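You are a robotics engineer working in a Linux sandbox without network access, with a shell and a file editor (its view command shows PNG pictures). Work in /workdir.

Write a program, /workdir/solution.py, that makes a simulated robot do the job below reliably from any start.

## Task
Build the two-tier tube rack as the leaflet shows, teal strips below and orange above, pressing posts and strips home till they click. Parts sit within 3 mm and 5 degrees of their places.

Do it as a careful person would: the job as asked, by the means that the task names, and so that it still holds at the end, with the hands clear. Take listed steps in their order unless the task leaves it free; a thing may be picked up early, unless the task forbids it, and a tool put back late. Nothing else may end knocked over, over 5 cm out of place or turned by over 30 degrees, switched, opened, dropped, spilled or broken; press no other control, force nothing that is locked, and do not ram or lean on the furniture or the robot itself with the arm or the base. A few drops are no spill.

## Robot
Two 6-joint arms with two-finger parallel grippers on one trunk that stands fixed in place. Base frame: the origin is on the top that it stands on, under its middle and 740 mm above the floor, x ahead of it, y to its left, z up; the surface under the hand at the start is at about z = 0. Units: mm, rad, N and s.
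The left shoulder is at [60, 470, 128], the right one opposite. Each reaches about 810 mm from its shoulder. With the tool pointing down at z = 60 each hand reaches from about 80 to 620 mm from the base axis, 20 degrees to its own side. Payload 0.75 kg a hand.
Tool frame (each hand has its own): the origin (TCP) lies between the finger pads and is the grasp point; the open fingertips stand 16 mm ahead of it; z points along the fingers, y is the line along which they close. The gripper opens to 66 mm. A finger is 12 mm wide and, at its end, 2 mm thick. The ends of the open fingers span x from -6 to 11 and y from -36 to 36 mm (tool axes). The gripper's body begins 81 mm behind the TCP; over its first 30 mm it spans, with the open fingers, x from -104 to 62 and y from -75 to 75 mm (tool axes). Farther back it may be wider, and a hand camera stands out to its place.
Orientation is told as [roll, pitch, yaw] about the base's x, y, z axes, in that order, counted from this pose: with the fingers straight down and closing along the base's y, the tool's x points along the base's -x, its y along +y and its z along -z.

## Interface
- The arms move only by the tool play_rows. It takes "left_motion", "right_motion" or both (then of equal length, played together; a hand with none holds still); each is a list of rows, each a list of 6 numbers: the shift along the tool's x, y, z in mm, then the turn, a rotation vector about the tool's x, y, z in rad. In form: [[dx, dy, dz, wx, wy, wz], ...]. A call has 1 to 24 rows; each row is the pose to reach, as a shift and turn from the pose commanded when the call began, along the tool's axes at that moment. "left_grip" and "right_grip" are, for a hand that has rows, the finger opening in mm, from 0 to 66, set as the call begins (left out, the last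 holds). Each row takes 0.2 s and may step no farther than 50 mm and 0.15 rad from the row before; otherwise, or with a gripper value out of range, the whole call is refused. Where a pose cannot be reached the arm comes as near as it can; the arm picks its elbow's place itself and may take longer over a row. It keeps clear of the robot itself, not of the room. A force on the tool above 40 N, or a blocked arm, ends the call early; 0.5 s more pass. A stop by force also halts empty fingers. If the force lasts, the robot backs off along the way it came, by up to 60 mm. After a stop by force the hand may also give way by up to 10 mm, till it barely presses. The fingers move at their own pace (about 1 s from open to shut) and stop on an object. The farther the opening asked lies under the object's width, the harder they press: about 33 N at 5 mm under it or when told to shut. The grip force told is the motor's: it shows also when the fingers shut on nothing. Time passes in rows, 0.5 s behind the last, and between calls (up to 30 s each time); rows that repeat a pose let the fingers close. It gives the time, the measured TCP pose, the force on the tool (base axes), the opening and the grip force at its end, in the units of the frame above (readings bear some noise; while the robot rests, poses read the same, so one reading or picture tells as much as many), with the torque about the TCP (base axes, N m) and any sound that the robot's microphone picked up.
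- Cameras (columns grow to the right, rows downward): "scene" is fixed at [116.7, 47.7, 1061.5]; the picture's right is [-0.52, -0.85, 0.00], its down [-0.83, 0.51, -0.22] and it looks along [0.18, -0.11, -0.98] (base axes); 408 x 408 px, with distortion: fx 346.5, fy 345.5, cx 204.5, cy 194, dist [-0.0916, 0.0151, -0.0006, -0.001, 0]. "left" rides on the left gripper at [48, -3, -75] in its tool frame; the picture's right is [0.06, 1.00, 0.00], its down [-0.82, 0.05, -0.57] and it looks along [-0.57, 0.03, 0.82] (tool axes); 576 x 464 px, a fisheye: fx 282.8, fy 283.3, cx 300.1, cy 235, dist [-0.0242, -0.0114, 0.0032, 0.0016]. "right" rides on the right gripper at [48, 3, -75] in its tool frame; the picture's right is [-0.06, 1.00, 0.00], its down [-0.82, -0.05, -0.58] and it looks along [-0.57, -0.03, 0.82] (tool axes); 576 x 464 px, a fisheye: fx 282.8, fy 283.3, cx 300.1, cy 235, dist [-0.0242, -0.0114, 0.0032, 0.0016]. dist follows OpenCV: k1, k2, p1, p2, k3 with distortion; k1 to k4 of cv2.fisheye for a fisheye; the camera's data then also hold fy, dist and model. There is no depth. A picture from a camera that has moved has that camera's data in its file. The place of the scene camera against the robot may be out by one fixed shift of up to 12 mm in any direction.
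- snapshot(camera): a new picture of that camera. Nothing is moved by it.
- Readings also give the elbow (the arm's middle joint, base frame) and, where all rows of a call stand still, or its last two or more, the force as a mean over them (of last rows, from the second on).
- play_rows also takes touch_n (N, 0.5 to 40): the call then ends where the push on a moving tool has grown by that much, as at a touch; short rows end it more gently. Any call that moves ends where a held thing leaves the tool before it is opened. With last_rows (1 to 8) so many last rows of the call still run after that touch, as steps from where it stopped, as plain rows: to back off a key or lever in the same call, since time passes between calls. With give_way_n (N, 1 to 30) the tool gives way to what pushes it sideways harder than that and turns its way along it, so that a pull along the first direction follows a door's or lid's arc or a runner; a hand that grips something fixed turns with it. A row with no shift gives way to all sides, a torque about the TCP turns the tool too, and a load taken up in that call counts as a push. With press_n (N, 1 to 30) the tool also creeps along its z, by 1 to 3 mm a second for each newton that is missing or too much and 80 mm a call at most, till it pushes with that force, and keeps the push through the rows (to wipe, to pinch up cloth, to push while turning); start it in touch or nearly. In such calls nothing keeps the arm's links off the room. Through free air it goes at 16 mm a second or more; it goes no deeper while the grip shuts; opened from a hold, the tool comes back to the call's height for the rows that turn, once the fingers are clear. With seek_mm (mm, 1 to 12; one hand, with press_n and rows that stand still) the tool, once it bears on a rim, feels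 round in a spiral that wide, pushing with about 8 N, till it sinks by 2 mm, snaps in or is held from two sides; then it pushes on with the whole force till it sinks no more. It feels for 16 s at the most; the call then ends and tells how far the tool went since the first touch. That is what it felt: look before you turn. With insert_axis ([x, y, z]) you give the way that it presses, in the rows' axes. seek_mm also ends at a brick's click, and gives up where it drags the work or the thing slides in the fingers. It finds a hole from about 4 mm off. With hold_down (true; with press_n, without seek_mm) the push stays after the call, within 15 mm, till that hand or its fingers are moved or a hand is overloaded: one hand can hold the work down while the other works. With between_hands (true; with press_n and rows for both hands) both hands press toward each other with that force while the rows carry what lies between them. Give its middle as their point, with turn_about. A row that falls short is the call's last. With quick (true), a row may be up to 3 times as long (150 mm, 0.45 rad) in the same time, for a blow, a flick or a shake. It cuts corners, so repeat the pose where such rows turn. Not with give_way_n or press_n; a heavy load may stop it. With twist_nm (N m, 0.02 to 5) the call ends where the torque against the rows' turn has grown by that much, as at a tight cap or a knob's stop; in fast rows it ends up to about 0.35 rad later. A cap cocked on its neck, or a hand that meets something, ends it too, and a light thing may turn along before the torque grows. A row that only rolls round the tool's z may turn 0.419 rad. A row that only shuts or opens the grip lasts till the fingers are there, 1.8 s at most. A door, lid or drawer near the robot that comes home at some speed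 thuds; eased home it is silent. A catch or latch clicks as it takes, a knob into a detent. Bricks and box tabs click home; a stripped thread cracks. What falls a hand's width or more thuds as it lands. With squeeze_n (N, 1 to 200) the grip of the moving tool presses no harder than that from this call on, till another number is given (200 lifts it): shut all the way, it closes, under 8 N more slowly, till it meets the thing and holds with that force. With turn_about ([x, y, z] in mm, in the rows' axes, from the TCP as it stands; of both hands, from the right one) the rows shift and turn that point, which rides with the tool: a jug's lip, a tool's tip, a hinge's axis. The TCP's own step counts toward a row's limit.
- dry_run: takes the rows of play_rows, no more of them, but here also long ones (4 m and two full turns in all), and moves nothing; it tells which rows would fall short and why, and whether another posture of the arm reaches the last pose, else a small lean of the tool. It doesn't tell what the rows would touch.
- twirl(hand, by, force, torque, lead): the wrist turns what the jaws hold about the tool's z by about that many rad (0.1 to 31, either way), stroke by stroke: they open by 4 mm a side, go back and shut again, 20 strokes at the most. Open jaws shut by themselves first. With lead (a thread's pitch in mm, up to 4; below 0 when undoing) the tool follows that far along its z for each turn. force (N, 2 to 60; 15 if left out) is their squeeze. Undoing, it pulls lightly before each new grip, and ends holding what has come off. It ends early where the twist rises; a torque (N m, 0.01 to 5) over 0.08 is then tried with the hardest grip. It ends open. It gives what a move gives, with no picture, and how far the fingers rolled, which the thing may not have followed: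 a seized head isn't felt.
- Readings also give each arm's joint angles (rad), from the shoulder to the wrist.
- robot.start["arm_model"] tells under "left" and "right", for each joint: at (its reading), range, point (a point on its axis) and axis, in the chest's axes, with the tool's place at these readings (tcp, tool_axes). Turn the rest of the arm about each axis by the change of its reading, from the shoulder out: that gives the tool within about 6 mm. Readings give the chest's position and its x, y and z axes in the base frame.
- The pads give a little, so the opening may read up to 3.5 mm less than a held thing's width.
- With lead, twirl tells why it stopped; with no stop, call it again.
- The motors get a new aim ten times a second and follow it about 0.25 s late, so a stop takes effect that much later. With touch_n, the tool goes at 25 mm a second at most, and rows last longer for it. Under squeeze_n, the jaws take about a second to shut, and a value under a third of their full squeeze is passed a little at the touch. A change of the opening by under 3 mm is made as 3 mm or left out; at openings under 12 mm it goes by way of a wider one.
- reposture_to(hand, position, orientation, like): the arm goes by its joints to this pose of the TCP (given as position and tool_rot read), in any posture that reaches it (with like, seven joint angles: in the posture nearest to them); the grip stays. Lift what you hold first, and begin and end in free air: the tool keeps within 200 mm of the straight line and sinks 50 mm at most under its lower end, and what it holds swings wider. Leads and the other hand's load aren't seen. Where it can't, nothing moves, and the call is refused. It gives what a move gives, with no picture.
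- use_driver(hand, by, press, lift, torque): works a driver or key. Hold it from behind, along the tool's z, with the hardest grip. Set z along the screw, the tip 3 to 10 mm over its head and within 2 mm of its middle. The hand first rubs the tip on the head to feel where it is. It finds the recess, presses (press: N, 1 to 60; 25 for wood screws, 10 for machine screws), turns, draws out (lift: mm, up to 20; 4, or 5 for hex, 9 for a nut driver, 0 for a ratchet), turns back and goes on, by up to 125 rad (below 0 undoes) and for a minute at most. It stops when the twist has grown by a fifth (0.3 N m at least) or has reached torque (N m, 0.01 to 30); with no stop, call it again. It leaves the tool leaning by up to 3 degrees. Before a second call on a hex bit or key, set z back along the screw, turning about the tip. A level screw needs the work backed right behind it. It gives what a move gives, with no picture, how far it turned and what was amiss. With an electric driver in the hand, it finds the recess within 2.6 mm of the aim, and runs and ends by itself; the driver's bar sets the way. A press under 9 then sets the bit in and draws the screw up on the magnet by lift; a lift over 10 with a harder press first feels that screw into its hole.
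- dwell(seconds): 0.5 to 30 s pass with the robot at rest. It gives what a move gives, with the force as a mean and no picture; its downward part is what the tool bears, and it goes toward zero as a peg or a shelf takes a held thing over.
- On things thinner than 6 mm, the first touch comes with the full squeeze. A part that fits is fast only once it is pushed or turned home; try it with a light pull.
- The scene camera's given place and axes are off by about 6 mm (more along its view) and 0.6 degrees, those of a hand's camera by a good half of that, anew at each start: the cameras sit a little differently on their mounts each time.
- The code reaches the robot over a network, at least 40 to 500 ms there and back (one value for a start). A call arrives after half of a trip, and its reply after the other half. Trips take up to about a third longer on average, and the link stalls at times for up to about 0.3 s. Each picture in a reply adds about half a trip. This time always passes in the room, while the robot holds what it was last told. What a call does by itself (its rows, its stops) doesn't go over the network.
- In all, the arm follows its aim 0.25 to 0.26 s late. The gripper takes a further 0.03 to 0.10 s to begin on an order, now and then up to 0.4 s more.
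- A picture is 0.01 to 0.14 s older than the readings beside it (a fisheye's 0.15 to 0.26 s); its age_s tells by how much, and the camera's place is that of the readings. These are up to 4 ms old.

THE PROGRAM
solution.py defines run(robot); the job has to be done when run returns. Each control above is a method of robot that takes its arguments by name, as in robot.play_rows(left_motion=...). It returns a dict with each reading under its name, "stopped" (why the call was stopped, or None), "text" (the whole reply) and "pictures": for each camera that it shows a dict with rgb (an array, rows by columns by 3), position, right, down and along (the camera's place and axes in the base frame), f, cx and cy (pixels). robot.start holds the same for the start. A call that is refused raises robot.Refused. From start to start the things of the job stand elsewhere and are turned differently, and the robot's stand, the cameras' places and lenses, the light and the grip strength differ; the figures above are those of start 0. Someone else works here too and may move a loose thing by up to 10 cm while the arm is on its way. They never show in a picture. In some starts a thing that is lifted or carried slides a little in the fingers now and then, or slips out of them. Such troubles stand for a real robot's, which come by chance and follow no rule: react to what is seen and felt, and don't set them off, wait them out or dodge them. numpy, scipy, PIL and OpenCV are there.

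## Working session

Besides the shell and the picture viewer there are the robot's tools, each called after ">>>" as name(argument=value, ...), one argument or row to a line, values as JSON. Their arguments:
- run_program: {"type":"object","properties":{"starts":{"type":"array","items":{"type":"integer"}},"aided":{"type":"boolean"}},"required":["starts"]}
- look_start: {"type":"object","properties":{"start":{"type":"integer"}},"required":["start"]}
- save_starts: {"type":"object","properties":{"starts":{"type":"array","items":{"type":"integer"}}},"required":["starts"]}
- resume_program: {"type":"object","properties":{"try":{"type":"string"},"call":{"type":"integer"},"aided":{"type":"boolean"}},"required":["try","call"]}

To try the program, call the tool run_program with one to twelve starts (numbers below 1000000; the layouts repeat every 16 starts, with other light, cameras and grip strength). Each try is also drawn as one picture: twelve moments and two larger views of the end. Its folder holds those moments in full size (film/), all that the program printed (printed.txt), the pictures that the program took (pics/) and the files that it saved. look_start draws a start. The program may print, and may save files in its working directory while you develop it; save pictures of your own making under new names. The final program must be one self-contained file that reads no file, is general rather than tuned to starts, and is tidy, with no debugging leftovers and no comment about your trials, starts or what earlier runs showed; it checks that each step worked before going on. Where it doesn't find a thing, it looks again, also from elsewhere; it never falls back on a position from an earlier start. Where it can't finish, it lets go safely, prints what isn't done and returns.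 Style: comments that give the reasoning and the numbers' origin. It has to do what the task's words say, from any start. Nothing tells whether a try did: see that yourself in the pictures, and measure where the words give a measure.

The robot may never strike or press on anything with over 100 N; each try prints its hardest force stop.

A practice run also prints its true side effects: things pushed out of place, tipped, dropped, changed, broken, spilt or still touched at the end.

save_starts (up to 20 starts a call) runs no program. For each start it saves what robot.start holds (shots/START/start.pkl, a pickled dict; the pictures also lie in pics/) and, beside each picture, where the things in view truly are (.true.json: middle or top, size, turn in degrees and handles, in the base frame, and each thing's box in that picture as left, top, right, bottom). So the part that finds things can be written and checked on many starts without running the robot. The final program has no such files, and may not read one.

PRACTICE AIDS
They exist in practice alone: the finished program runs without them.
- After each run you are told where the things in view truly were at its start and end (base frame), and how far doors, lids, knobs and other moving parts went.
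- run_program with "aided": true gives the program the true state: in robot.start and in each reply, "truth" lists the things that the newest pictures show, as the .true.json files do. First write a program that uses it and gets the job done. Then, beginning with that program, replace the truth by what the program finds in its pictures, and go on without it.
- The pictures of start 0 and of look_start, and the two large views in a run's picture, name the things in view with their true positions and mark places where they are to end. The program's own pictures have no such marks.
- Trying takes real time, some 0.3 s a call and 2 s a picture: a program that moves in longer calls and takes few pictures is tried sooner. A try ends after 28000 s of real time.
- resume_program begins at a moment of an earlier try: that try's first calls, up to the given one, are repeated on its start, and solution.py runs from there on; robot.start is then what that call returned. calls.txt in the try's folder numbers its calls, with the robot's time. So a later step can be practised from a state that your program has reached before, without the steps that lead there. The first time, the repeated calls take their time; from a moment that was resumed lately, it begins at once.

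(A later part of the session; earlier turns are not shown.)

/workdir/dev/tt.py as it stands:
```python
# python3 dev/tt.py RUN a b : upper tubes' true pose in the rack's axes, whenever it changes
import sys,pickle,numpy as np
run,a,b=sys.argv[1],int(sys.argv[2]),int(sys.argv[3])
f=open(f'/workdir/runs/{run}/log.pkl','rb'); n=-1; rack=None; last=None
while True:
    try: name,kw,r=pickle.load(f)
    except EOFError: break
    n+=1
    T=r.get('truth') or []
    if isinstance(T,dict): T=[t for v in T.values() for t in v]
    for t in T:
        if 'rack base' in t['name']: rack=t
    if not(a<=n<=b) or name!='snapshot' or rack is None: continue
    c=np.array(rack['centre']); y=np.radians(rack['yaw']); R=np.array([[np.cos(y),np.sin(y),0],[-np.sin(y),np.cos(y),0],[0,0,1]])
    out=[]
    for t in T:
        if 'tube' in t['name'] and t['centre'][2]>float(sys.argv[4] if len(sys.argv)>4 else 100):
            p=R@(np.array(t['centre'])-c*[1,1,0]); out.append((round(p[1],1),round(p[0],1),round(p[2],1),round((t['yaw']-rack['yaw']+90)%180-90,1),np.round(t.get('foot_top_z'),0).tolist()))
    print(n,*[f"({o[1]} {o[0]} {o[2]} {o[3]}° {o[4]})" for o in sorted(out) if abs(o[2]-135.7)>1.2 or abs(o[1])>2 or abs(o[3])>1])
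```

```bash
cd /workdir && cat src/d_arm.py
```

```text
# ---------------------------------------------------------------- the arms
# Six joints: waist, shoulder (from upright), elbow (from stretched), forearm roll, wrist pitch, wrist roll.
# Lengths and ranges come from the robot's arm model; the ranges are kept clear of the stops, of the
# stretched elbow and of the straight wrist, where small moves of the tool need large ones of the joints.

UPPER_ARM, FOREARM, HAND = 305.9, 300.0, 199.8
ARM_KINK = 0.1974       # the upper arm is L-shaped: its chord leans this much at a reading of 0
JOINT_LOW = np.array([-2.2, -1.2, 0.36, -1.9, 0.25, -2.9])
JOINT_HIGH = np.array([2.2, 1.33, 2.6, 1.9, 2.08, 2.9])
COMMAND_LOW, COMMAND_HIGH = JOINT_LOW - [0.1, 0.1, 0.16, 0.1, 0.15, 0.1], JOINT_HIGH + 0.08
DOWN = np.diag([-1.0, 1.0, -1.0])       # the tool's axes at roll = pitch = yaw = 0
SIGN = {"left": 1, "right": -1}
SHOULDER, SINK_STEP = np.eye(6)[1], 0.0065


def shoulder_of(side):
    return np.array([60.0, 470.0 * SIGN[side], 128.0])


def chain(shoulder, q):
    """The elbow, the wrist, the joints' axes and the tool's pose."""
    waist = rot_z(q[0])
    upper, fore = waist @ rot_y(q[1]), waist @ rot_y(q[1] + q[2])
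    hand = fore @ rot_z(q[3]) @ rot_y(q[4]) @ rot_z(q[5])
    elbow = shoulder + UPPER_ARM * upper[:, 2]
    wrist = elbow + FOREARM * fore[:, 2]
    axes = np.array([Z, waist[:, 1], waist[:, 1], fore[:, 2], (fore @ rot_z(q[3]))[:, 1], hand[:, 2]])
    return elbow, wrist, axes, pose(wrist + HAND * hand[:, 2], hand)


def tool_at(shoulder, q):
    return chain(shoulder, q)[3]


def jacobian(shoulder, q, point):
    """How a point carried by the tool shifts and how the tool turns with each joint, in base axes."""
    elbow, wrist, axes, _ = chain(shoulder, q)
    return np.r_[np.cross(axes, point - np.array([shoulder, shoulder, elbow, wrist, wrist, wrist])).T, axes.T]


def joints_for(shoulder, T):
    """The elbow-up joint angles for a tool pose, or for many; out of reach, the elbow comes out stretched."""
    wrist = T[..., :3, 3] - HAND * T[..., :3, 2] - shoulder
    x, y, z = np.moveaxis(wrist, -1, 0)
    elbow = np.arccos(np.clip((x * x + y * y + z * z - UPPER_ARM ** 2 - FOREARM ** 2) / (2 * UPPER_ARM * FOREARM), -1, 1))
    waist = np.arctan2(y, x)
    lean = np.arctan2(np.hypot(x, y), z) - np.arctan2(FOREARM * np.sin(elbow), UPPER_ARM + FOREARM * np.cos(elbow))
    along, across = pointing(waist, lean + elbow), pointing(waist + np.pi / 2, np.pi / 2 + 0 * waist)
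    M = np.stack([np.cross(across, along), across, along], -2) @ T[..., :3, :3]
    return np.stack([waist, lean, elbow, np.arctan2(M[..., 1, 2], M[..., 0, 2]), np.arccos(np.clip(M[..., 2, 2], -1, 1)),
                     np.arctan2(M[..., 2, 1], -M[..., 2, 0])], -1)


def pointing(azimuth, lean):
    return np.stack([np.cos(azimuth) * np.sin(lean), np.sin(azimuth) * np.sin(lean), np.cos(lean)], -1)


def between(A, B, share):
    """A pose on the straight way from A to B."""
    return nudged(A, share * step_to(A, B))


class Calibration:
    """A Kalman filter for what the motors' readings leave out, and for where the rack stands.

    Each arm has six joint offsets, a fixed error at the tool, and a further one that drifts as the arm
    travels. Every picture of the rack measures the camera against the rack and so corrects them all.
    """

    OFFSETS = np.array([0.02, 0.025, 0.03, 0.04, 0.05, 0.05])       # "mostly 2 to 6 degrees" in all
    FIXED = np.array([1.5, 1.0, 1.5, 0.005, 0.005, 0.005])          # the camera mount's turn is about 0.3 degrees
    DRIFT = np.array([0.9, 0.9, 0.9, 0.003, 0.003, 0.003])          # what a fit of the above leaves over
    RACK = slice(36, 39)

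    def __init__(self):
        self.state = np.zeros(39)
        self.cov = spread(*np.tile(np.r_[self.OFFSETS, self.FIXED, self.DRIFT], 2), 15, 15, 0.04)

    def part(self, side, index):
        first = 6 * index + (0 if side == "left" else 18)
        return slice(first, first + 6)

    def offsets(self, side):
        return self.state[self.part(side, 0)]

    def tool_error(self, side):
        return nudged(np.eye(4), self.state[self.part(side, 1)] + self.state[self.part(side, 2)])

    @property
    def rack(self):
        x, y, yaw = self.state[self.RACK]
        return pose((x, y, 0), rot_z(yaw))

    def set_rack(self, place, sigmas):
        self.state[self.RACK] = place[0, 3], place[1, 3], np.arctan2(place[1, 0], place[0, 0])
        self.cov[self.RACK] = self.cov[:, self.RACK] = 0
        self.loosen_rack(sigmas)

    def loosen_rack(self, sigmas):
        self.cov[self.RACK, self.RACK] += spread(*sigmas)

    def travelled(self, side, distance):
        kept, drift = np.exp(-distance / 400), self.part(side, 2)
        self.state[drift] *= kept
        self.cov[drift] *= kept
        self.cov[:, drift] *= kept
        self.cov[drift, drift] += spread(*self.DRIFT) * (1 - kept ** 2)

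    def sensitivity(self, arm, q, with_rack):
        """How the state moves the arm's camera, as a step along the camera's axes."""
        tool = arm.true_pose(q)
        camera = tool @ arm.mount
        back = np.kron(np.eye(2), camera[:3, :3].T)

        def carried_by(T):
            axes = T[:3, :3].T
            return back @ np.block([[axes.T, np.cross(axes, camera[:3, 3] - T[:3, 3]).T], [np.zeros((3, 3)), axes.T]])

        H = np.zeros((6, 39))
        H[:, self.part(arm.side, 0)] = back @ jacobian(arm.shoulder, q + self.offsets(arm.side), camera[:3, 3])
        H[:, self.part(arm.side, 1)] = H[:, self.part(arm.side, 2)] = carried_by(tool)
        if with_rack:
            H[:, self.RACK] = -carried_by(pose(self.rack[:3, 3]))[:, [0, 1, 5]]
        return H

    def camera_cov(self, arm, q, with_rack):
        H = self.sensitivity(arm, q, with_rack)
        return H @ self.cov @ H.T + spread(0.15, 0.15, 0.15, 0.0007, 0.0007, 0.0007)    # the readings' noise

    def learn(self, arm, q, camera, cov):
        """Takes over a camera pose (against the rack) that was fitted with camera_cov as its prior."""
        prior = self.camera_cov(arm, q, True)
        gain = self.cov @ self.sensitivity(arm, q, True).T @ np.linalg.inv(prior)
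        self.state = self.state + gain @ step_to(arm.true_pose(q) @ arm.mount, camera)
        self.cov = self.cov + gain @ (cov - prior) @ gain.T


class Setback(Exception):
    """Something went wrong that another attempt may put right."""


class Arm:
    """Moves one arm by its joint readings, making up for the joints' sag and friction.

    A joint comes to rest at command + sag - friction * direction; both are estimated from every move.
    """

    FRICTION = np.array([0.0045, 0.013, 0.012, 0.003, 0.003, 0.003])    # half the dead band seen at reversals
    STIFFNESS = np.array([43e3, 265e3, 227e3, 100e3, 80e3, 10e3])        # N mm/rad: torque readings against lag

    def __init__(self, robot, side, calibration):
        self.robot, self.side, self.calibration = robot, side, calibration
        self.shoulder = shoulder_of(side)
        self.clicked = False
        self.wall = 110.0 if side == "right" else np.inf    # from the shoulder; the survey measures it
        self.note(robot.start)
        self.command, self.load = self.q.copy(), None       # the load's place is in tool axes
        self.direction, self.white = np.zeros(6), np.zeros(2)
        self.play = np.column_stack([[0, 0.012, 0.007, 0, 0, 0], self.FRICTION])
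        self.play_cov = np.array([spread(0.006, 0.3 * f) for f in self.FRICTION])
        self.lens = Picture(robot.start["pictures"][side])
        self.mount = self.read_mount = inverse(self.read_pose(robot.start)) @ self.lens.place

    def read_pose(self, reply):
        return pose(reply[self.side + "_position"],
                    Rotation.from_euler("xyz", reply[self.side + "_tool_rot"]).as_matrix() @ DOWN)

    def note(self, reply):
        self.reply = reply
        # The pose and the joint angles are read with noise of their own, about 0.2 mm each: take the mean.
        k, angles = -SIGN[self.side], np.array(reply[self.side + "_joint angles"])[[0, 1, 3, 4, 5, 6]]
        by_angles = angles * [k, 1, 1, k, 1, k] + [0, ARM_KINK, -ARM_KINK, 0, 0, 0]
        by_pose = joints_for(self.shoulder, self.read_pose(reply))
        self.q = (by_angles + by_pose) / 2 if np.abs(by_pose - by_angles).max() < 0.02 else by_angles
        self.opening = reply[self.side + "_grip_width"]
        self.force = np.array(reply[self.side + "_ft_force"], float)
        self.clicked |= "heard: snap" in reply.get("text", "")

    def true_pose(self, q=None):
        q = self.q if q is None else q
        return tool_at(self.shoulder, q + self.calibration.offsets(self.side)) @ self.calibration.tool_error(self.side)

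    def joints(self, T):
        """The readings at which the tool truly has this pose."""
        flange = T @ inverse(self.calibration.tool_error(self.side))
        return joints_for(self.shoulder, flange) - self.calibration.offsets(self.side)

    def elbow_room(self, q):
        """A folded arm's upper link, 100 mm wide, sticks out backward: it nears the wall as the waist turns inward."""
        lean, inward = q[..., 1] - ARM_KINK, -SIGN[self.side] * q[..., 0]
        return self.wall - (20 * np.cos(lean) - 300 * np.sin(lean)) * np.sin(inward) - 50 * np.abs(np.cos(inward))

    def off_wall(self, q):
        """The upper link brought forward till it is clear of the wall; the hand keeps its direction and rises."""
        while self.elbow_room(q) < 0 and q[1] < ARM_KINK:
            q = q + [0, 0.01, -0.01, 0, 0, 0]
        return q

    def slack(self, q):
        """How far the joints are from the nearest end of their ranges, or from the wall, in rad."""
        return np.minimum(np.minimum(q - JOINT_LOW, JOINT_HIGH - q).min(-1), self.elbow_room(q) / 100)

    def take_command(self):
        """Rows count from the commanded pose, which no reading tells; a move to a stated pose makes it known."""
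        for rise in (0, 15, 40):        # it is refused close to the robot's own body
            self.command = np.clip(self.joints(shifted(self.true_pose(), rise * Z)) - self.play[:, 0], COMMAND_LOW, COMMAND_HIGH)
            T = tool_at(self.shoulder, self.command)
            try:
                return self.note(self.robot.reposture_to(
                    hand=self.side, position=T[:3, 3].tolist(), like=list(self.reply[self.side + "_joint angles"]),
                    orientation=Rotation.from_matrix(T[:3, :3] @ DOWN).as_euler("xyz").tolist()))
            except self.robot.Refused:
                self.command = self.q - self.play[:, 0]

    def send(self, commands, grip=None, **options):
        """Plays commanded joint angles as rows, split where a row would be too long. False if they fell short."""
        way, last = [], self.command
        for q in np.clip(commands, COMMAND_LOW, COMMAND_HIGH):
            step = step_to(tool_at(self.shoulder, last), tool_at(self.shoulder, q))
            count = int(max(np.linalg.norm(step[:3]) / 46, np.linalg.norm(step[3:]) / 0.14)) + 1
            way += list(np.linspace(last, q, count + 1)[1:])
            last = q
        if grip is not None:
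            options[self.side + "_grip"] = float(grip)
        for first in range(0, len(way), 24):
            chunk, start, before = way[first:first + 24], tool_at(self.shoulder, self.command), self.q
            options[self.side + "_motion"] = [step_to(start, tool_at(self.shoulder, q)).tolist() for q in chunk]
            self.note(self.robot.play_rows(**options))
            self.calibration.travelled(self.side, np.abs(self.q - before) @ [400, 500, 400, 150, 200, 150])
            self.command = chunk[-1]
            if self.reply["stopped"]:
                self.command = self.q.copy()
                raise Setback(self.reply["stopped"])
            if self.load and self.opening < 5:
                raise Setback("the part has slipped out of the fingers")
            if "out of reach" in self.reply["text"]:
                self.take_command()
                return False
        return True

    def follow(self, targets, grip=None, hold=0, free=True, **options):
        """Leads the readings through the targets. A joint that hardly has to move is left to its friction."""
        commands, before, last = [], self.q, self.q
        for q in targets:
            self.direction = np.sign(q - last) * (np.abs(q - last) > 0.0008)
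            last = np.where(self.direction != 0, q, last)
            commands.append(last - self.play[:, 0] + self.direction * self.play[:, 1])
        done = self.send(commands + commands[-1:] * hold, grip, **options)
        if done and free:
            self.learn_play(self.direction != 0, self.q - before)
        return done

    def learn_play(self, driven, moved):
        for j in np.flatnonzero(driven):
            # The sag goes with the posture. A joint that stuck shows only that its friction is at least the lag.
            self.play_cov[j, 0, 0] += min(0.02 * np.abs(moved[[1, 2, j]]).sum(), 0.006) ** 2 + 0.0007 ** 2
            stuck = 0.0015 * (abs(moved[j]) < 0.0007)
            h = np.array([1, -self.direction[j]])
            gain = self.play_cov[j] @ h / (h @ self.play_cov[j] @ h + 0.0013 ** 2)
            self.play[j] += gain * (self.q[j] - self.command[j] - stuck * self.direction[j] - h @ self.play[j])
            self.play_cov[j] -= np.outer(gain, h @ self.play_cov[j])

    def swing_way(self, start, goal):
        """Readings from start to goal with all joints turning evenly, in as few rows as may be."""
        for count in range(1, 80):
            way = np.linspace(start, goal, count + 1)
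            poses = [tool_at(self.shoulder, q) for q in way]
            steps = (step_to(a, b) for a, b in zip(poses, poses[1:]))
            if all(np.linalg.norm(s[:3]) < 42 and np.linalg.norm(s[3:]) < 0.13 for s in steps):
                break
        return [self.off_wall(q) for q in way[1:]]

    def line(self, T, pace=25.0, **options):
        """Straight to a true pose, by `pace` mm a row."""
        start = self.true_pose()
        step = step_to(start, T)
        count = int(max(np.linalg.norm(step[:3]), 300 * np.linalg.norm(step[3:])) / pace) + 1
        return self.follow([self.joints(between(start, T, (i + 1) / count)) for i in range(count)], **options)

    def settle(self, T, points, tolerance, tries=5):
        """Corrects till the given points of the tool's frame are within tolerance (per base axis) of their aims."""
        for attempt in range(tries + 1):
            miss = apply(T, points) - apply(self.true_pose(), points)
            if np.linalg.norm(miss / tolerance, axis=1).max() < 1:
                return True
            if attempt == tries or not self.line(T, hold=1):
                return False

    def poised(self, q):
        """The command that leaves the joints at these readings, the shoulder just about to move down."""
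        return q - self.play[:, 0] + SHOULDER * self.play[1, 1]

    def rates(self, point, q=None):
        """How a point (base axes) that the tool carries moves with each joint."""
        return jacobian(self.shoulder, (self.q if q is None else q) + self.calibration.offsets(self.side), point)[:3]

    def sink(self, point, most):
        """Lowers a point (base axes) till it meets something, by `most` mm at the most.

        The shoulder moves alone: were the other joints driven too, they would push the hand aside once it is
        stopped. A step is about 3 mm, and a touch ends with a push of 3 to 8 N.
        """
        rest, drop = self.q, -self.rates(point)[2]
        for count in range(1, int(most / drop[1] / SINK_STEP) + 2):
            before = self.q
            self.send([self.poised(rest) + SHOULDER * SINK_STEP * count] * 2)
            say("        sink", round(drop @ (self.q - before), 1), round(drop[1] * SINK_STEP, 1), self.force[2])
            # The first step may be spent on taking up the friction.
            if count > 1 and drop @ (self.q - before) < 0.4 * drop[1] * SINK_STEP or self.clicked:
                return

    def press(self, rest, point, forces):
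        """From the readings `rest`, pushes straight down at a point (base axes) with each force in turn, a row for each.

        The joints are springs: each is commanded past its reading by its share of the load, so the hand stays put.
        """
        self.send([self.poised(rest) - force * self.rates(point, rest)[2] / self.STIFFNESS for force in forces])

    def grip(self, opening, rows=1, **options):
        return self.send([self.command] * rows, opening, **options)

    def snapshot(self):
        return Shot(self.robot.snapshot(camera=self.side)["pictures"][self.side], self)

    def find_fingers(self, picture):
        """The camera sits about 3 mm off its stated place; the fingers in its picture show by how much."""
        body = Body(fingers(self.opening), inverse(self.read_mount), spread(4, 4, 4, 0.005, 0.005, 0.005), carried=True)
        align(picture, np.eye(4), np.zeros((6, 6)), [body], searches=3)
        if body.support > 0.7:
            self.mount = inverse(body.place)
        return body.support > 0.7
```

```bash
cd /workdir && awk '$1<=115' runs/019_start48/debug.txt | cut -c1-220 | head -90
```

```text
16     rack 441 0.84 0.79 [ 4.4 -0.4 -1.5]
20     rack 441 0.84 0.79 [0.1 0.  0. ]
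20     rack 429 0.82 0.74 [-1.8 -0.5 -0. ]
20     rack 439 0.79 0.7 [-0.2  0.1  0.7]
20     rack 419 0.79 0.71 [1.2 0.1 0.6]
20     rack 417 0.83 0.77 [-0.1 -0.5  0.6]
20     rack 141 0.8 0.75 [-0.5 -0.5 -1.6]
20     rack 277 0.92 0.87 [ 0.7  0.1 -0.1]
20     rack 203 0.81 0.69 [ 0.1  0.3 -0.4]
43     rack 425 0.86 0.81 [6.6 1.3 0.2]
43     rack 414 0.74 0.65 [ 2.1 -1.6  1.6]
43     rack 348 0.77 0.61 [ 0.   0.6 -0. ]
43     rack 412 0.77 0.69 [ 0.2 -0.4  0.5]
43     rack 423 0.68 0.56 [-0.3 -0.5 -0.3]
43     rack 215 0.74 0.68 [ 0.2 -0.3 -0.8]
43     rack 268 0.84 0.75 [-0.  -0.2  0.1]
43     rack 238 0.7 0.58 [ 0.1 -0.1 -0.3]
43     rack 209 0.79 0.75 [-0.3  0.5  0.4]
43     rack 0 0 0 [0. 0. 0.]
43     rack 177 0.91 0.86 [-0.3  0.2 -0. ]
43   candidate tube 0.98 0.87 [ 263. -259.   22.]
43       rod 4 4 [ 0. -0.  0.  0.]
43       rod 3 3 [0. 0. 0.]
43       rod 4 4 [ 0. -0.  0.  0.]
43       rod 4 4 [ 0. -0.  0.  0.]
43   candidate tube 0.97 0.83 [ 328. -275.   12.]
43       rod 4 4 [ 0.  -0.5  0.  -0.5]
43       rod 4 4 [ 0. -0.  0.  0.]
43       rod 4 4 [ 0. -0.  0.  0.]
43       rod 4 4 [ 0.  -0.5  0.   0.5]
43   candidate tube 0.97 0.78 [ 596. -349.    7.]
43       rod 4 4 [ 0. -0.  0.  0.]
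43       rod 4 4 [ 0. -0.  0.  0.]
43       rod 4 4 [ 0. -0.  0.  0.]
43       rod 4 4 [ 0.  -0.5  0.   0. ]
43   candidate tube 0.97 0.9 [ 295. -260.   21.]
43       rod 4 4 [ 0. -0.  0.  0.]
43       rod 4 4 [ 0. -0.  0.  0.]
43       rod 4 4 [ 0. -0.  0.  0.]
43       rod 3 3 [0. 0. 0.]
43   candidate tube 0.97 0.87 [ 160. -215.    7.]
43       rod 4 4 [ 0. -0.  0.  0.]
43       rod 4 4 [ 0. -0.  0.  0.]
43       rod 3 3 [0.  0.  0.5]
43       rod 3 3 [0. 0. 0.]
43   candidate tube 0.97 0.87 [381. 255.  18.]
43       rod 4 4 [ 0. -0.  0.  0.]
43       rod 4 4 [ 0. -0.  0.  0.]
43       rod 4 4 [ 0.  -0.5  0.   0. ]
43       rod 4 4 [ 0.  -0.   0.   0.5]
43   candidate tube 0.96 0.88 [349. 254.  22.]
43       rod 4 4 [ 0. -0.  0.  0.]
43       rod 4 4 [ 0. -0.  0.  0.]
43       rod 4 4 [ 0.  -0.5  0.   0. ]
43       rod 4 4 [ 0.  -0.5  0.   0.5]
43   candidate tube 0.96 0.88 [318. 254.  21.]
43       rod 4 4 [ 0. -0.  0.  0.]
43       rod 4 4 [ 0. -0.  0.  0.]
43       rod 4 4 [ 0.  -0.   0.   0.5]
43       rod 2 2 [-0.3 -0. ]
43   candidate tube 0.95 0.86 [166. 140.  10.]
43       rod 4 4 [ 0. -0.  0.  0.]
43       rod 4 4 [ 0.  -0.   0.   0.5]
43       rod 3 3 [ 0. -0.  0.]
43       rod 4 4 [ 0. -0.  0.  0.]
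43   candidate orange strip 0.95 0.91 [ 645. -303.   -0.]
43   candidate teal strip 0.94 0.89 [155.   6.  -0.]
43   candidate teal strip 0.94 0.81 [ 376. -500.   -0.]
43   candidate rail 0.77 0.73 [ 440. -257.    0.]
43   candidate post 0.77 0.81 [ 267. -414.   71.]
43   candidate post 0.77 0.8 [ 312. -413.   71.]
43   candidate rail 0.74 0.86 [436. 225.   0.]
43   candidate post 0.74 0.75 [ 358. -412.   71.]
43   candidate tube 0.73 0.81 [584. 323.  20.]
43       rod 4 4 [ 0. -0.  0.  0.]
43       rod 4 4 [ 0.2 -0.   1.4  0.5]
43       rod 3 3 [ 0.  -0.5  0. ]
43       rod 4 4 [-0.2  1.5 -1.7 -0.5]
43   candidate tube 0.66 0.48 [ 467. -582.    7.]
43   candidate orange strip 0.65 0.42 [590. 321.   0.]
43   candidate post 0.62 0.35 [ 224. -280.   71.]
43   candidate post 0.61 0.19 [ 273. -308.   71.]
43   candidate post 0.61 0.18 [ 248. -251.   71.]
43   candidate post 0.6 0.23 [ 301. -317.   71.]
43   candidate post 0.6 0.29 [335. 178.  71.]
43   candidate post 0.6 0.32 [ 309. -331.   71.]
43   candidate post 0.59 0.29 [296. -51.  71.]
43   candidate post 0.59 0.37 [ 320. -189.   71.]
43   candidate post 0.57 0.36 [212. -30.  71.]
43   candidate tube 0.56 0.4 [ 546. -577.   16.]
```

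```bash
cd /workdir && awk '$1>43 && $1<=130' runs/019_start48/debug.txt | grep -v " rod \| sink " | cut -c1-200 | head -90
```

```text
46     refit 0.66 [-26.4  14.4  -0.2] [556.6 339.2  20.6] [-0.4  0. ]
48     refit 0.71 [0. 0. 0.] [556.6 339.2  20.6] [-0.4  0. ]
50     refit 0.72 [0. 0. 0.] [556.6 339.2  20.6] [-0.4  0. ]
52     at grasp [-0.7 -0.2 -0.1] [ 1.2 -0.6  3.3] 24.1
53     closed 11.5 33.1 [-0.7 -0.4 -1. ]
56     rack 275 0.81 0.73 [-1.3 -0.4  0.7]
56     load SLID (71, 0.42, 8, array([ 0.3,  0.1,  0.5,  0. , -0.3,  0.1])) (70, 0.51, 13, array([ 1.7,  0.3,  5.4,  0.1, -0.4,  0.1]))
58     rack 72 0.79 0.5 [ 0.8  0.3 -0.8]
58     load  (71, 0.79, 16, array([ 1.7, -0.1,  1.6, -0. ,  1.3, -0. ])) (72, 0.81, 16, array([ 3.1, -0.1,  1.7, -0. ,  1.7,  0. ]))
61     tube 1.0 [-5.5 -0.1  3.7] [-4.8  0.1 21. ] [-2.4  2.8  1.4]
62     tube 1.0 [ 1.5 -1.4  1. ] [ 2.2 -1.6 19.3] [-11.9  13.4  -1.8]
63     tube 1.0 [ 2.3 -1.3  6.1] [ 2.3 -1.7  6.8] [ 8.8 -9.4  5.5]
65     tube down 6.5 -0.0 [ 2.7 -1.5  5.8] [ 2.7 -1.9  7.2] [-9.1 10.7  6. ]
68     tube -1.0 [ 6.4  0.2 24.1] [ 7.2 -0.7  5.9] [ 1.2 -0.5  2.2]
69     tube -1.0 [-4.2 -0.  19.5] [-3.5 -0.9  1.7] [ 10.6 -13.9  -2.3]
70     tube -1.0 [-1.5 -2.3  7.9] [-1.5 -2.3  5.1] [-10.4  12.9   1. ]
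72     tube down 6.1 -0.0 [-1.3 -2.6  7.5] [-1.2 -2.5  4.7] [-5.7  6.5  5.4]
76     rack 285 0.68 0.57 [-0.1  1.   0.4]
76     load  (70, 0.53, 9, array([-0.6, -0. ,  0.4, -0. ,  0. ,  0. ])) (72, 0.54, 9, array([ 0.8, -0. ,  2.4, -0. , -1.4,  0. ]))
78     rack 71 0.82 0.65 [-0.2  1.4 -1.8]
78     load  (70, 0.54, 9, array([-0.6,  0. , -0.4,  0. , -0.5, -0. ])) (72, 0.65, 12, array([ 1.2, -0. ,  0.6, -0. , -4.2,  0. ]))
81     tube 1.0 [-9.9  0.3 -0. ] [-8.7  0.6 23.2] [ 3.3 -3.9  2.7]
82     tube 1.0 [6.7 0.1 0.1] [ 7.9  0.7 23.3] [-13.7  14.3  -1.9]
83     tube 1.0 [7.  0.9 8. ] [7.  1.  6.8] [ 10.  -11.4   3.4]
85     tube down 7.2 1.0 [7.  0.9 8.1] [7.  1.  6.3] [ 4.3 -4.8  9.2]
90     tube -1.0 [ 8.5 -0.2 26. ] [ 9.8 -1.   1.6] [ 1.5 -2.   5.1]
91     tube -1.0 [-7.5 -0.  22.2] [-6.2 -1.  -1. ] [ 11.1 -13.3  -1.6]
92     tube -1.0 [-5.9 -2.7  6.6] [-5.9 -2.1  5.1] [-10.6  11.6   2. ]
94     tube down 6.1 1.0 [-5.4 -3.3  6.7] [-5.4 -2.7  5.5] [-4.4  4.3  7. ]
96 SETBACK a tube does not go in
99     load  (70, 0.46, 7, array([-0.7, -0. ,  0. , -0. , -0.2, -0. ])) (71, 0.48, 11, array([ 0.8, -0. ,  2.7, -0. , -3.1,  0. ]))
106 tube [ 1.3  0.7  1.1  1.5  1.1  0.8  0.5  1.1  0.5 -2.9] left [551.5 400.   12.9] cost 2.1 seat [ 0.  28.  23.6] grasp [ 0.2  0.  -1. ] [ 1.   0.  13.4]
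108     refit 0.51 [ 21.8   4.3 -10.1] [573.3 404.4   2.8] [5.3 0. ]
110     refit 0.44 [ 9.1 -2.   6. ] [582.4 402.3   8.8] [-2.7 -0. ]
110 SETBACK a tube is no longer where it was
115   candidate tube 0.43 0.89 [581. 400.   7.]
115 tube [ 1.3  0.7  1.1  1.5  1.1  0.8  0.5  1.1  0.5 -4.6] left [581.3 402.2   9.1] cost 0.4 seat [ 0.  28.  23.6] grasp [ 0.2  0.  -1. ] [1.9 0.  8.2]
117     refit 0.8 [-0.2  0.4 -0.9] [581.1 402.6   8.2] [-0.8 -0. ]
119     refit 0.46 [ 2.6 -0.7  0.9] [583.7 401.9   9.1] [-2.5  0. ]
121     refit 0.34 [-0.1 -0.   0. ] [583.6 401.8   9.1] [-2.1 -0. ]
121 SETBACK a tube is no longer where it was
126   candidate tube 0.44 0.9 [581. 400.   7.]
126 tube [1.3 0.7 1.1 1.5 1.1 0.8 0.5 1.1 0.5 0.6] left [165.4 138.1   7.3] cost 0.5 seat [ 0.  56.  23.6] grasp [ 0.  0. -1.] [ 3.3  0.  10.8]
128     refit 0.89 [-2.6  0.9  0.5] [162.7 139.    7.8] [ 1. -0.]
130     refit 0.9 [ 1.2 -1.3  0.3] [163.9 137.7   8.2] [2.2 0. ]
```

```bash
cd /workdir && python3 dev/tt.py 019_start48 50 112 2>&1 | head -60; ls runs/019_start48/pics | head -50 | tr '\n' ' '
```

```text
50
56 (12.2 -48.1 199.0 0.0° [187.0, 210.0])
58
76
78
99
108
110
000_left.json 000_left.png 000_right.json 000_right.png 000_scene.json 000_scene.png 008_left.json 008_left.png 010_left.json 010_left.png 012_left.json 012_left.png 015_left.json 015_left.png 017_left.json 017_left.png 019_left.json 019_left.png 022_left.json 022_left.png 024_left.json 024_left.png 028_right.json 028_right.png 031_right.json 031_right.png 033_right.json 033_right.png 036_right.json 036_right.png 038_right.json 038_right.png 040_right.json 040_right.png 043_right.json 043_right.png 045_right.json 045_right.png 048_right.json 048_right.png 050_right.json 050_right.png 053_right.json 053_right.png 057_left.json 057_left.png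 060_left.json 060_left.png 062_left.json 062_left.png 
```

```bash
cd /workdir && cat dev/mont.py | head -30; ls runs/019_start48/pics/*.png | sed -n 20,40p | tr '\n' ' '; grep -n "snapshot" runs/019_start48/calls.txt | sed -n 17,30p
```

```text
import sys
from PIL import Image, ImageDraw
def mont(files,out,scale=1.5,cols=2,crop=None):
    ims=[Image.open(f).convert('RGB') for f in files]
    if crop: ims=[i.crop(crop) for i in ims]
    w=int(max(i.width for i in ims)*scale);h=int(max(i.height for i in ims)*scale)
    W=Image.new('RGB',(w*cols,h*((len(ims)+cols-1)//cols)))
    for k,i in enumerate(ims):
        j=i.resize((int(i.width*scale),int(i.height*scale)),Image.LANCZOS)
        ImageDraw.Draw(j).text((3,3),files[k].split('/')[-1],fill=(255,255,0))
        W.paste(j,((k%cols)*w,(k//cols)*h))
    W.save(out)
if __name__=='__main__':
    import argparse
    a=argparse.ArgumentParser(); a.add_argument('files',nargs='+'); a.add_argument('-o',default='/workdir/pics/m.png'); a.add_argument('-s',type=float,default=1.5); a.add_argument('-c',type=int,default=2); a.add_argument('--crop',type=int,nargs=4)
    a=a.parse_args(); mont(a.files,a.o,a.s,a.c,a.crop)
runs/019_start48/pics/048_right.png runs/019_start48/pics/050_right.png runs/019_start48/pics/053_right.png runs/019_start48/pics/057_left.png runs/019_start48/pics/060_left.png runs/019_start48/pics/062_left.png runs/019_start48/pics/069_left.png runs/019_start48/pics/072_left.png runs/019_start48/pics/093_left.png runs/019_start48/pics/095_left.png runs/019_start48/pics/119_left.png runs/019_start48/pics/129_left.png runs/019_start48/pics/132_left.png runs/019_start48/pics/135_left.png runs/019_start48/pics/137_left.png runs/019_start48/pics/140_left.png runs/019_start48/pics/142_left.png runs/019_start48/pics/144_left.png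 runs/019_start48/pics/148_left.png runs/019_start48/pics/150_left.png runs/019_start48/pics/152_left.png 39:39 59.2 s snapshot
41:41 63.2 s snapshot
43:43 67.1 s snapshot
46:46 101.7 s snapshot
48:48 103.4 s snapshot
50:50 105.2 s snapshot
56:56 114.4 s snapshot
58:58 116.9 s snapshot
76:76 137.5 s snapshot
78:78 139.5 s snapshot
99:99 167.5 s snapshot
108:108 178.6 s snapshot
110:110 182.7 s snapshot
113:113 188.2 s snapshot
```

```bash
cd /workdir && P=runs/019_start48/pics; python3 dev/mont.py $P/057_left.png $P/060_left.png $P/062_left.png $P/069_left.png $P/072_left.png $P/093_left.png -s 1.1 -c 3 -o pics/m.png
```

```text
(no output)
```

View /workdir/pics/m.png

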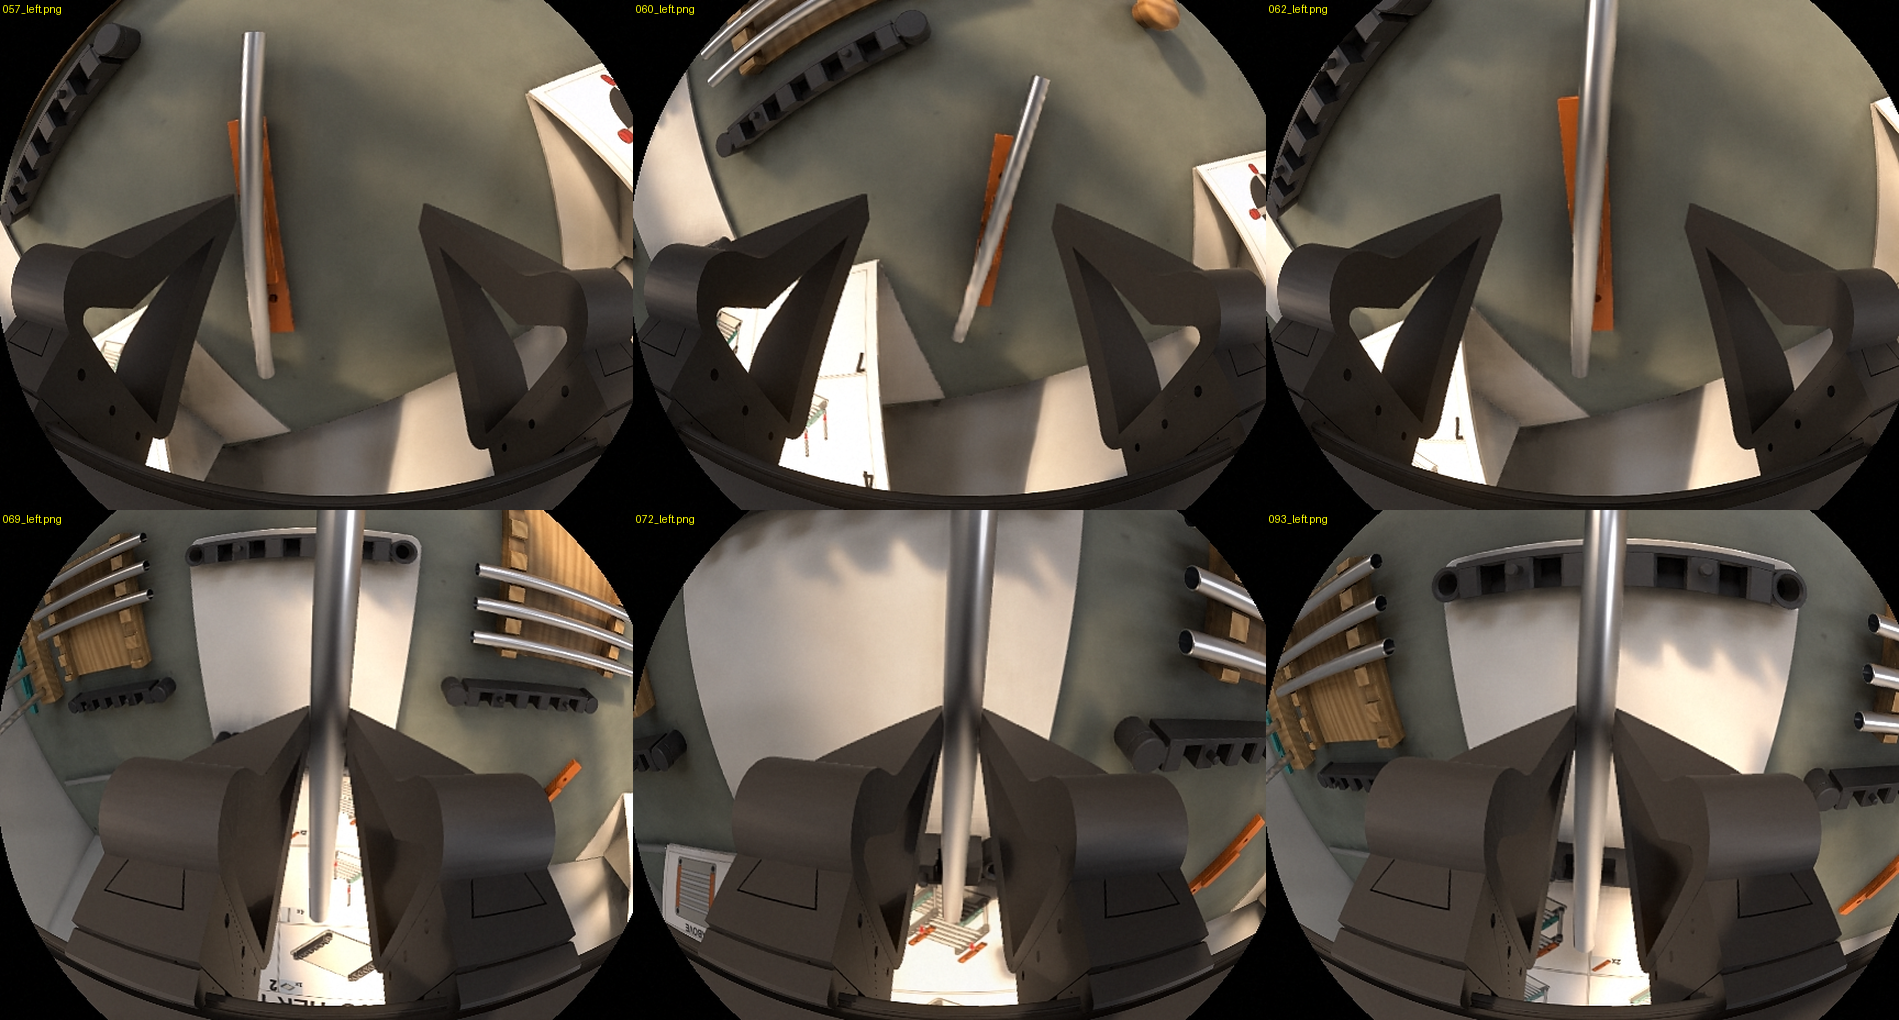

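```bash
cd /workdir && cat src/e_find.py; awk '$1>43 && $1<=56' runs/019_start48/debug.txt | cut -c1-200 | head -30
```

```text
# ---------------------------------------------------------------- finding things on the table

CELL = 2.0      # mm a pixel in a plan view
GROUND = np.stack(np.meshgrid(np.arange(-60, 760, CELL), np.arange(-780, 560, CELL), indexing="ij"), -1)


class Shot(Picture):
    """A hand camera's picture with its fingers masked; the arm's calibration gives `camera` and `cov`."""

    def __init__(self, data, arm):
        super().__init__(data)
        self.arm, self.q = arm, arm.q
        self.mask = finger_mask(self, arm.mount, arm.opening)
        self.locate()

    def locate(self):
        self.camera = self.arm.true_pose(self.q) @ self.arm.mount
        self.cov = self.arm.calibration.camera_cov(self.arm, self.q, False)

    def laid_out(self, points):
        """What it shows at a grid of points: log brightness, log red/green, log blue/green, and 1 where that holds."""
        uv, white = self.pixels(apply(inverse(self.camera), points)), self.arm.white
        r, g, b = np.moveaxis(np.log(self.colours(uv, self.rgb.astype(np.float32)) + 8), -1, 0)
        r += 0.2 * ramp(r - np.log(263), -0.06, -0.01) * ramp(r - b, 0.3, 0.6)       # a burnt-out red is redder than it reads
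        valid = self.inside(uv) & (self.colours(uv, self.mask) == 0)
        return np.dstack([(r + g + b) / 3, r - g - white[0], b - g - white[1], valid]).astype(np.float32)

    def shows(self, points):
        uv = self.pixels(apply(inverse(self.camera), points))
        return self.inside(uv, 8) & (self.colours(uv[None], self.mask)[0] == 0)

    def range_of(self, place):
        return np.linalg.norm(place[:3, 3] - self.camera[:3, 3])


class PlanView:
    """A picture laid out on a level plane."""

    def __init__(self, shot, height):
        self.height = height
        image = shot.laid_out(np.dstack([GROUND, np.full(GROUND.shape[:2], float(height))]))
        # Beyond 55 degrees from the vertical, things hide each other and a pixel covers several mm.
        image[..., 3] *= np.linalg.norm(GROUND - shot.camera[:2, 3], axis=-1) < 1.43 * (shot.camera[2, 3] - height)
        left, top, columns, rows = cv2.boundingRect(image[..., 3].astype(np.uint8))
        self.crop = np.s_[top:top + max(rows, 1), left:left + max(columns, 1)]
        self.image, self.corner = image[self.crop].copy(), GROUND[top, left]

    def turned(self, angle):
        """The view resampled with its rows running along `angle`, and the map from (row, column) to base x, y."""
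        axes = np.array([[-np.sin(angle), np.cos(angle)], [np.cos(angle), np.sin(angle)]]).T
        size = np.ceil(np.abs(axes.T) @ self.image.shape[:2]).astype(int) + 2
        shift = np.array(self.image.shape[:2]) / 2 - axes @ size / 2
        warp = np.column_stack([axes, shift])[::-1][:, [1, 0, 2]]
        image = cv2.warpAffine(self.image, warp, tuple(size[::-1].tolist()),
                               flags=cv2.INTER_LINEAR | cv2.WARP_INVERSE_MAP)
        return image, np.column_stack([CELL * axes, self.corner + CELL * shift])


def box_mean(image, along, across):
    return cv2.blur(image, (int(along / CELL) | 1, int(across / CELL) | 1), borderType=cv2.BORDER_CONSTANT)


def both_sides(image, distance, axis=0):
    return np.roll(image, int(distance / CELL), axis), np.roll(image, -int(distance / CELL), axis)


def ramp(x, low, high):
    return np.clip((x - low) / (high - low), 0, 1)


def best_peaks(score, to_base, angle, least):
    rows, columns = np.nonzero((score > least) & (score == cv2.dilate(score, np.ones((9, 31), np.uint8))))
    return [(score[r, c], to_base @ [r, c, 1], angle) for r, c in zip(rows, columns)]


def find_plates(view):
    """Places where a bright plate lies between two dark rails, the likeliest first."""
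    found = []
    for angle in np.arange(0, np.pi, np.pi / 36):
        image, to_base = view.turned(angle)
        valid = (image[..., 3] > 0.99).astype(np.float32)

        def level(along, across):
            seen = box_mean(valid, along, across)
            return np.where(seen > 0.3, box_mean(image[..., 0] * valid, along, across) / (seen + 1e-6), np.nan)

        rails = np.fmax(*both_sides(level(16, 170), RAIL_X, 1))
        rims = np.fmin(*both_sides(level(150, 24), 86))
        beyond = np.fmax(*both_sides(level(150, 20), 122))
        middle = level(150, 150)
        score = np.minimum(middle, rims) - rails + 1.5 * np.minimum(rims - beyond, 0.5)
        found += best_peaks(np.nan_to_num(score).astype(np.float32), to_base, angle, 0.5)
    return [pose((*xy, 0), rot_z(angle)) for _, xy, angle in sorted(found, key=lambda f: -f[0])]


def bar_evidence(image, kind):
    """How much each pixel looks like the middle line of such a part lying along the rows, from 0 to 1.

    Against the white plate, the table has red/green -0.06 and blue/green -0.07, wood 0.25 and -0.5,
    steel 0 and 0.04, orange 0.55 and -0.3 to -0.7; teal has red/green -0.6; a rail is half as bright as the table.
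    """
    core = box_mean(image, 10, 6)
    light, red, blue = core[..., 0], core[..., 1], core[..., 2]
    if kind in RODS:
        sides = [np.max([ramp(blue - s[..., 2], 0.02, 0.07), ramp(np.abs(red - s[..., 1]), 0.12, 0.25),
                         ramp(np.abs(light - s[..., 0]), 0.15, 0.35) * ramp(blue, -0.03, 0.01)], axis=0)
                 for s in both_sides(core, 12)]
        around = np.minimum(*both_sides(light, 22))
        return (np.minimum(*sides) * ramp(blue, -0.12, -0.04) * ramp(np.abs(red), 0.25, 0.12)
                * ramp(light - around, -0.6, -0.35))
    if kind == "rail":
        wide = box_mean(image[..., 0], 14, 18)
        return ramp(np.minimum(*both_sides(light, 22)) - wide, 0.15, 0.5) * ramp(np.abs(red), 0.25, 0.12)
    red, blue = image[..., 1], image[..., 2]
    coloured = ramp(red + 0.3 * blue, 0.2, 0.32) if kind == "orange strip" else ramp(-red, 0.35, 0.55)
    return box_mean(coloured, 2, 18) - np.minimum(*both_sides(box_mean(coloured, 2, 6), 20))


def bar_scores(image, kind):
    """For a part with its middle at each pixel: the share of its length that shows, and the share that is in view."""
    valid = (box_mean(image[..., 3], 10, 26) > 0.99).astype(np.float32)
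    evidence, length = bar_evidence(image, kind) * valid, LENGTH[kind]
    overrun = np.maximum(*both_sides(box_mean(evidence, 24, 2), length / 2 + 16, 1))
    return (box_mean(1.3 * evidence - 0.3 * valid, length, 6) - 0.2 * overrun).astype(np.float32), box_mean(valid, length, 6)


def find_bars(view, kinds):
    """Parts lying flat: (score, kind, place)."""
    found = []
    for angle in np.arange(0, np.pi, np.pi / 60):
        image, to_base = view.turned(angle)
        for kind in kinds:
            for value, xy, _ in best_peaks(bar_scores(image, kind)[0], to_base, angle, 0.33):
                found.append((value, kind, pose((*xy, view.height if kind in RODS else 0), rot_z(angle))))
    return found


def trace_bar(shot, kind, place, along, across):
    """The best place for a lying part within so many mm of this one, and the share of it that shows there."""
    x, y = np.meshgrid(np.arange(-220, 220.1, CELL), np.arange(-60, 60.1, CELL))
    score, in_view = bar_scores(shot.laid_out(apply(place, np.dstack([x, y, 0 * x + 8 * (kind not in RODS)]))), kind)
    near = (np.abs(x) <= along) & (np.abs(y) <= across)
    best = np.unravel_index(np.where(near, score - 2e-4 * np.hypot(x, y), -1).argmax(), x.shape)
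    return place @ pose((x[best], y[best], 0)), score[best] / max(in_view[best], 0.2)


def trace_rod(shot, place, length, along, across):
    """Looks for a lying rod within so many mm of a place. Gives the share of it that shows, and measurements:
    (a point of it, a direction, how far the point has to move that way, the doubt of that), in the place's axes."""
    eye = apply(inverse(place), shot.camera[:3, 3])
    up = unit(eye * [0, 1, 1])
    side, half = np.cross(up, X), length / 2

    # Its middle is the straight line with the most evidence; lines are told by their offsets at the two ends.
    x, y = np.meshgrid(np.arange(10 - half, half - 9, CELL), np.arange(-50, 50.1, CELL))
    image = shot.laid_out(apply(place, x[..., None] * X + y[..., None] * side))
    valid = (box_mean(image[..., 3], 2, 26) > 0.99).astype(np.float32)
    evidence = cv2.GaussianBlur(bar_evidence(image, "tube") * valid, (1, 7), 1, sigmaY=1.0)
    lines = grid_of(*[np.arange(-across, across + 0.1, 0.5)] * 2)
    rows = (lines @ [0.5 - x[0] / length, 0.5 + x[0] / length] + 50) / CELL
    at = np.dstack([np.broadcast_to(np.arange(x.shape[1]), rows.shape), rows])
    best = (shot.colours(at, evidence).mean(1) - 1e-4 * (lines ** 2).sum(1)).argmax()
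    found, measured = shot.colours(at[best], evidence), []
    for k, offset in zip((-1, 1), lines[best]):
        mine = found * (k * x[0] > 0)
        if mine.sum() > 6:
            middle = mine @ x[0] / mine.sum()
            measured.append((middle * X, side, np.interp(middle, [-half, half], lines[best]), 1.2))

        # Along a rod only the grain changes, so its end is the first change on the way out that is well above that.
        s, t = np.meshgrid(np.arange(half - along - 20, half + along + 3, 0.5), np.linspace(-4.2, 4.2, 9))
        skin = k * s[..., None] * X + (t + offset)[..., None] * side + np.sqrt(TUBE_RADIUS ** 2 - t * t)[..., None] * up
        image = cv2.GaussianBlur(shot.laid_out(apply(place, skin)), (0, 1), 2.5)
        change = np.sqrt(((np.gradient(image, axis=1) * [1, 0, 4, 0]) ** 2).sum(2).mean(0))
        peaks = np.r_[False, (change[1:-1] > change[:-2]) & (change[1:-1] >= change[2:]), False] & (s[0] > half - along)
        strength = peaks * ramp(change / max(np.median(change[:60]), 0.002), 2.5, 6)
        lead = strength - np.r_[0, np.maximum.accumulate(strength)[:-1]]
        end = lead.argmax()
        if lead[end] > 0.2 and image[:, end, 3].min() > 0.99:
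            slant = (eye[0] - k * half) / (eye @ up - TUBE_RADIUS)
            measured.append((k * half * X, X - slant * up, k * (s[0, end] - half), 0.7))
    return found.sum() / max(shot.colours(at[best], valid).sum(), 20), measured


def fit_rod(shot, place, cov, length, along, across):
    """Joins a rod's measurements with what was known of it: its new place and covariance, and the share that shows."""
    step = np.zeros(6)
    for _ in range(2):
        share, measured = trace_rod(shot, nudged(place, step), length, along, across)
        moves = np.array([np.r_[way, np.cross(point, way)] / doubt for point, way, _, doubt in measured]).reshape(-1, 6)
        misses = np.array([by / doubt for _, _, by, doubt in measured]) + moves @ step
        likely = misses ** 2 < 4 ** 2 * (np.diag(moves @ cov @ moves.T) + 1)
        moves, misses = moves[likely], misses[likely]
        gain = cov @ moves.T @ np.linalg.inv(moves @ cov @ moves.T + np.eye(len(moves)))
        step = gain @ misses
    say("      rod", len(measured), likely.sum(), np.array([m[2] for m in measured]))
    return nudged(place, step), cov - gain @ moves @ cov, share


def pocket_filled(shot, seat, k):
    """Whether a tube's end lies in its pocket; None if that is hidden.

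    In its pocket it is about twice as bright as the rail, and lower than the rail's top, which stays dark all round.
    Anywhere else it covers some of the back wall or of a rib, or leaves the pocket dark.
    """
    top = RAIL_TOP - POCKET_FLOOR - TUBE_RADIUS
    wall, ribs, tube = [shot.laid_out(apply(seat, (grid_of(x, y, [z]) * [k, 1, 1]).reshape(len(y), -1, 3))) for x, y, z in (
        (np.arange(111, 115.1, 0.5), [-3, 0, 3], top), ([99, 103, 107], [-12, -9.5, 9.5, 12], top),
        ([100, 103, 106], np.linspace(-3, 3, 5), 5.5))]
    if min(image[..., 3].min() for image in (wall, ribs, tube)) < 0.99:
        return None
    rail = np.median(ribs[..., 0])
    covered = max(wall[..., 0].min(1).max(), np.median(ribs[..., 0], 1).max())
    return bool(covered - rail < 0.55 and tube[..., 0].mean() - rail > -0.1)


def find_post_tops(shots):
    """Standing posts: a dark hole at a post's height that several pictures agree on."""
    votes, views = np.zeros(GROUND.shape[:2]), np.zeros(GROUND.shape[:2])
    for shot in shots:
        view = PlanView(shot, POST_FOOT + POST_LENGTH)
        light, size = view.image[..., 0], cv2.getStructuringElement(cv2.MORPH_ELLIPSE, (9, 9))
        hole = cv2.morphologyEx(cv2.GaussianBlur(light, (0, 0), 1.0), cv2.MORPH_BLACKHAT, size)
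        valid = cv2.erode(view.image[..., 3], size, borderValue=0)
        votes[view.crop] += valid * cv2.GaussianBlur(cv2.dilate(ramp(hole, 0.15, 0.7), np.ones((3, 3))), (0, 0), 0.7)
        views[view.crop] += valid
    score = (votes / (views + 1.2)).astype(np.float32)
    peaks = (score > 0.25) & (score == cv2.dilate(score, np.ones((13, 13), np.uint8)))
    return [(value, "post", standing_at(*xy)) for value, xy in zip(score[peaks], GROUND[peaks])]


class Thing(Body):
    """A loose part, one in the rack (placed in the rack's axes), or a held one (in the tool's)."""

    def __init__(self, kind, place, cov=None, held=False):
        super().__init__(PIECES[kind], place, cov)
        self.kind, self.length = kind, LENGTH[kind]
        self.misses = 0.0       # for each grasp, a cost for the times that it has failed
        self.source = None      # where a held part was taken from
        if kind == "post" and self.standing and not held:
            self.pieces, self.place = STANDING_POST, standing_at(*place[:2, 3])

    @property
    def standing(self):
        return abs(self.place[2, 0]) > 0.8

    def line(self, count=2):
        return apply(self.place, np.outer(np.linspace(-0.5, 0.5, count), X * self.length))

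    def doubt(self, scale=1.0):
        """How far off a place from a plan view may be: strips and rails lie flat, rods may lie on other things."""
        if self.standing:       # in the block; its ring tells little about its height
            return spread(0.5, 3 * scale, 3 * scale, 0, 0.01, 0.01)
        if self.kind in RODS:
            return spread(8 * scale, 4 * scale, 5 * scale, 0, 0.035 * scale, 0.03 * scale)
        return spread(5 * scale, 4 * scale, 1, 0.01, 0.01, 0.04 * scale)

    def overlaps(self, other, gap):
        """Whether a good part of this thing lies within `gap` of the other's middle line."""
        points = apply(inverse(other.place), self.line(9))
        off = np.hypot(np.maximum(np.abs(points[:, 0]) - other.length / 2, 0),
                       np.hypot(points[:, 1], points[:, 2] * other.standing))
        if self.standing:
            off = np.linalg.norm((self.line(9) - other.place[:3, 3])[:, :2], axis=1)
        return (off < gap).mean() > 0.4

    def best_shots(self, shots):
        """Up to four pictures that show the most of it from the closest."""
        shares = [shot.shows(self.line(7)).mean() / shot.range_of(self.place) for shot in shots]
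        return [shots[i] for i in np.argsort(shares)[::-1][:4] if shares[i] > 0.5 * max(shares)]

    def fit(self, shots):
        """Refines the pose picture by picture; gives the share of its edges that were found."""
        seen = found = 0
        for shot in self.best_shots(shots):
            self.cov = align(shot, shot.camera, shot.cov, [self], shot.mask)[1][6:12, 6:12]
            seen, found = seen + self.seen, found + self.seen * self.support
        self.seen, self.support = seen, found / max(seen, 1)
        return self.support

    def trace(self, shots):
        """A lying rod's flanks mirror the table, so its ends tell its height better than its edges do."""
        self.cov = self.doubt(1.5)
        for shot in self.best_shots(shots):
            self.place, self.cov, _ = fit_rod(shot, self.place, self.cov + spread(1.5, 1.5, 1, 0, 0.005, 0.005), self.length, 25, 10)
46       rod 2 2 [0. 0.]
46     refit 0.66 [-26.4  14.4  -0.2] [556.6 339.2  20.6] [-0.4  0. ]
48       rod 2 2 [0. 0.]
48     refit 0.71 [0. 0. 0.] [556.6 339.2  20.6] [-0.4  0. ]
50       rod 2 2 [0. 0.]
50     refit 0.72 [0. 0. 0.] [556.6 339.2  20.6] [-0.4  0. ]
52     at grasp [-0.7 -0.2 -0.1] [ 1.2 -0.6  3.3] 24.1
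53     closed 11.5 33.1 [-0.7 -0.4 -1. ]
56     rack 275 0.81 0.73 [-1.3 -0.4  0.7]
56     load SLID (71, 0.42, 8, array([ 0.3,  0.1,  0.5,  0. , -0.3,  0.1])) (70, 0.51, 13, array([ 1.7,  0.3,  5.4,  0.1, -0.4,  0.1]))
```

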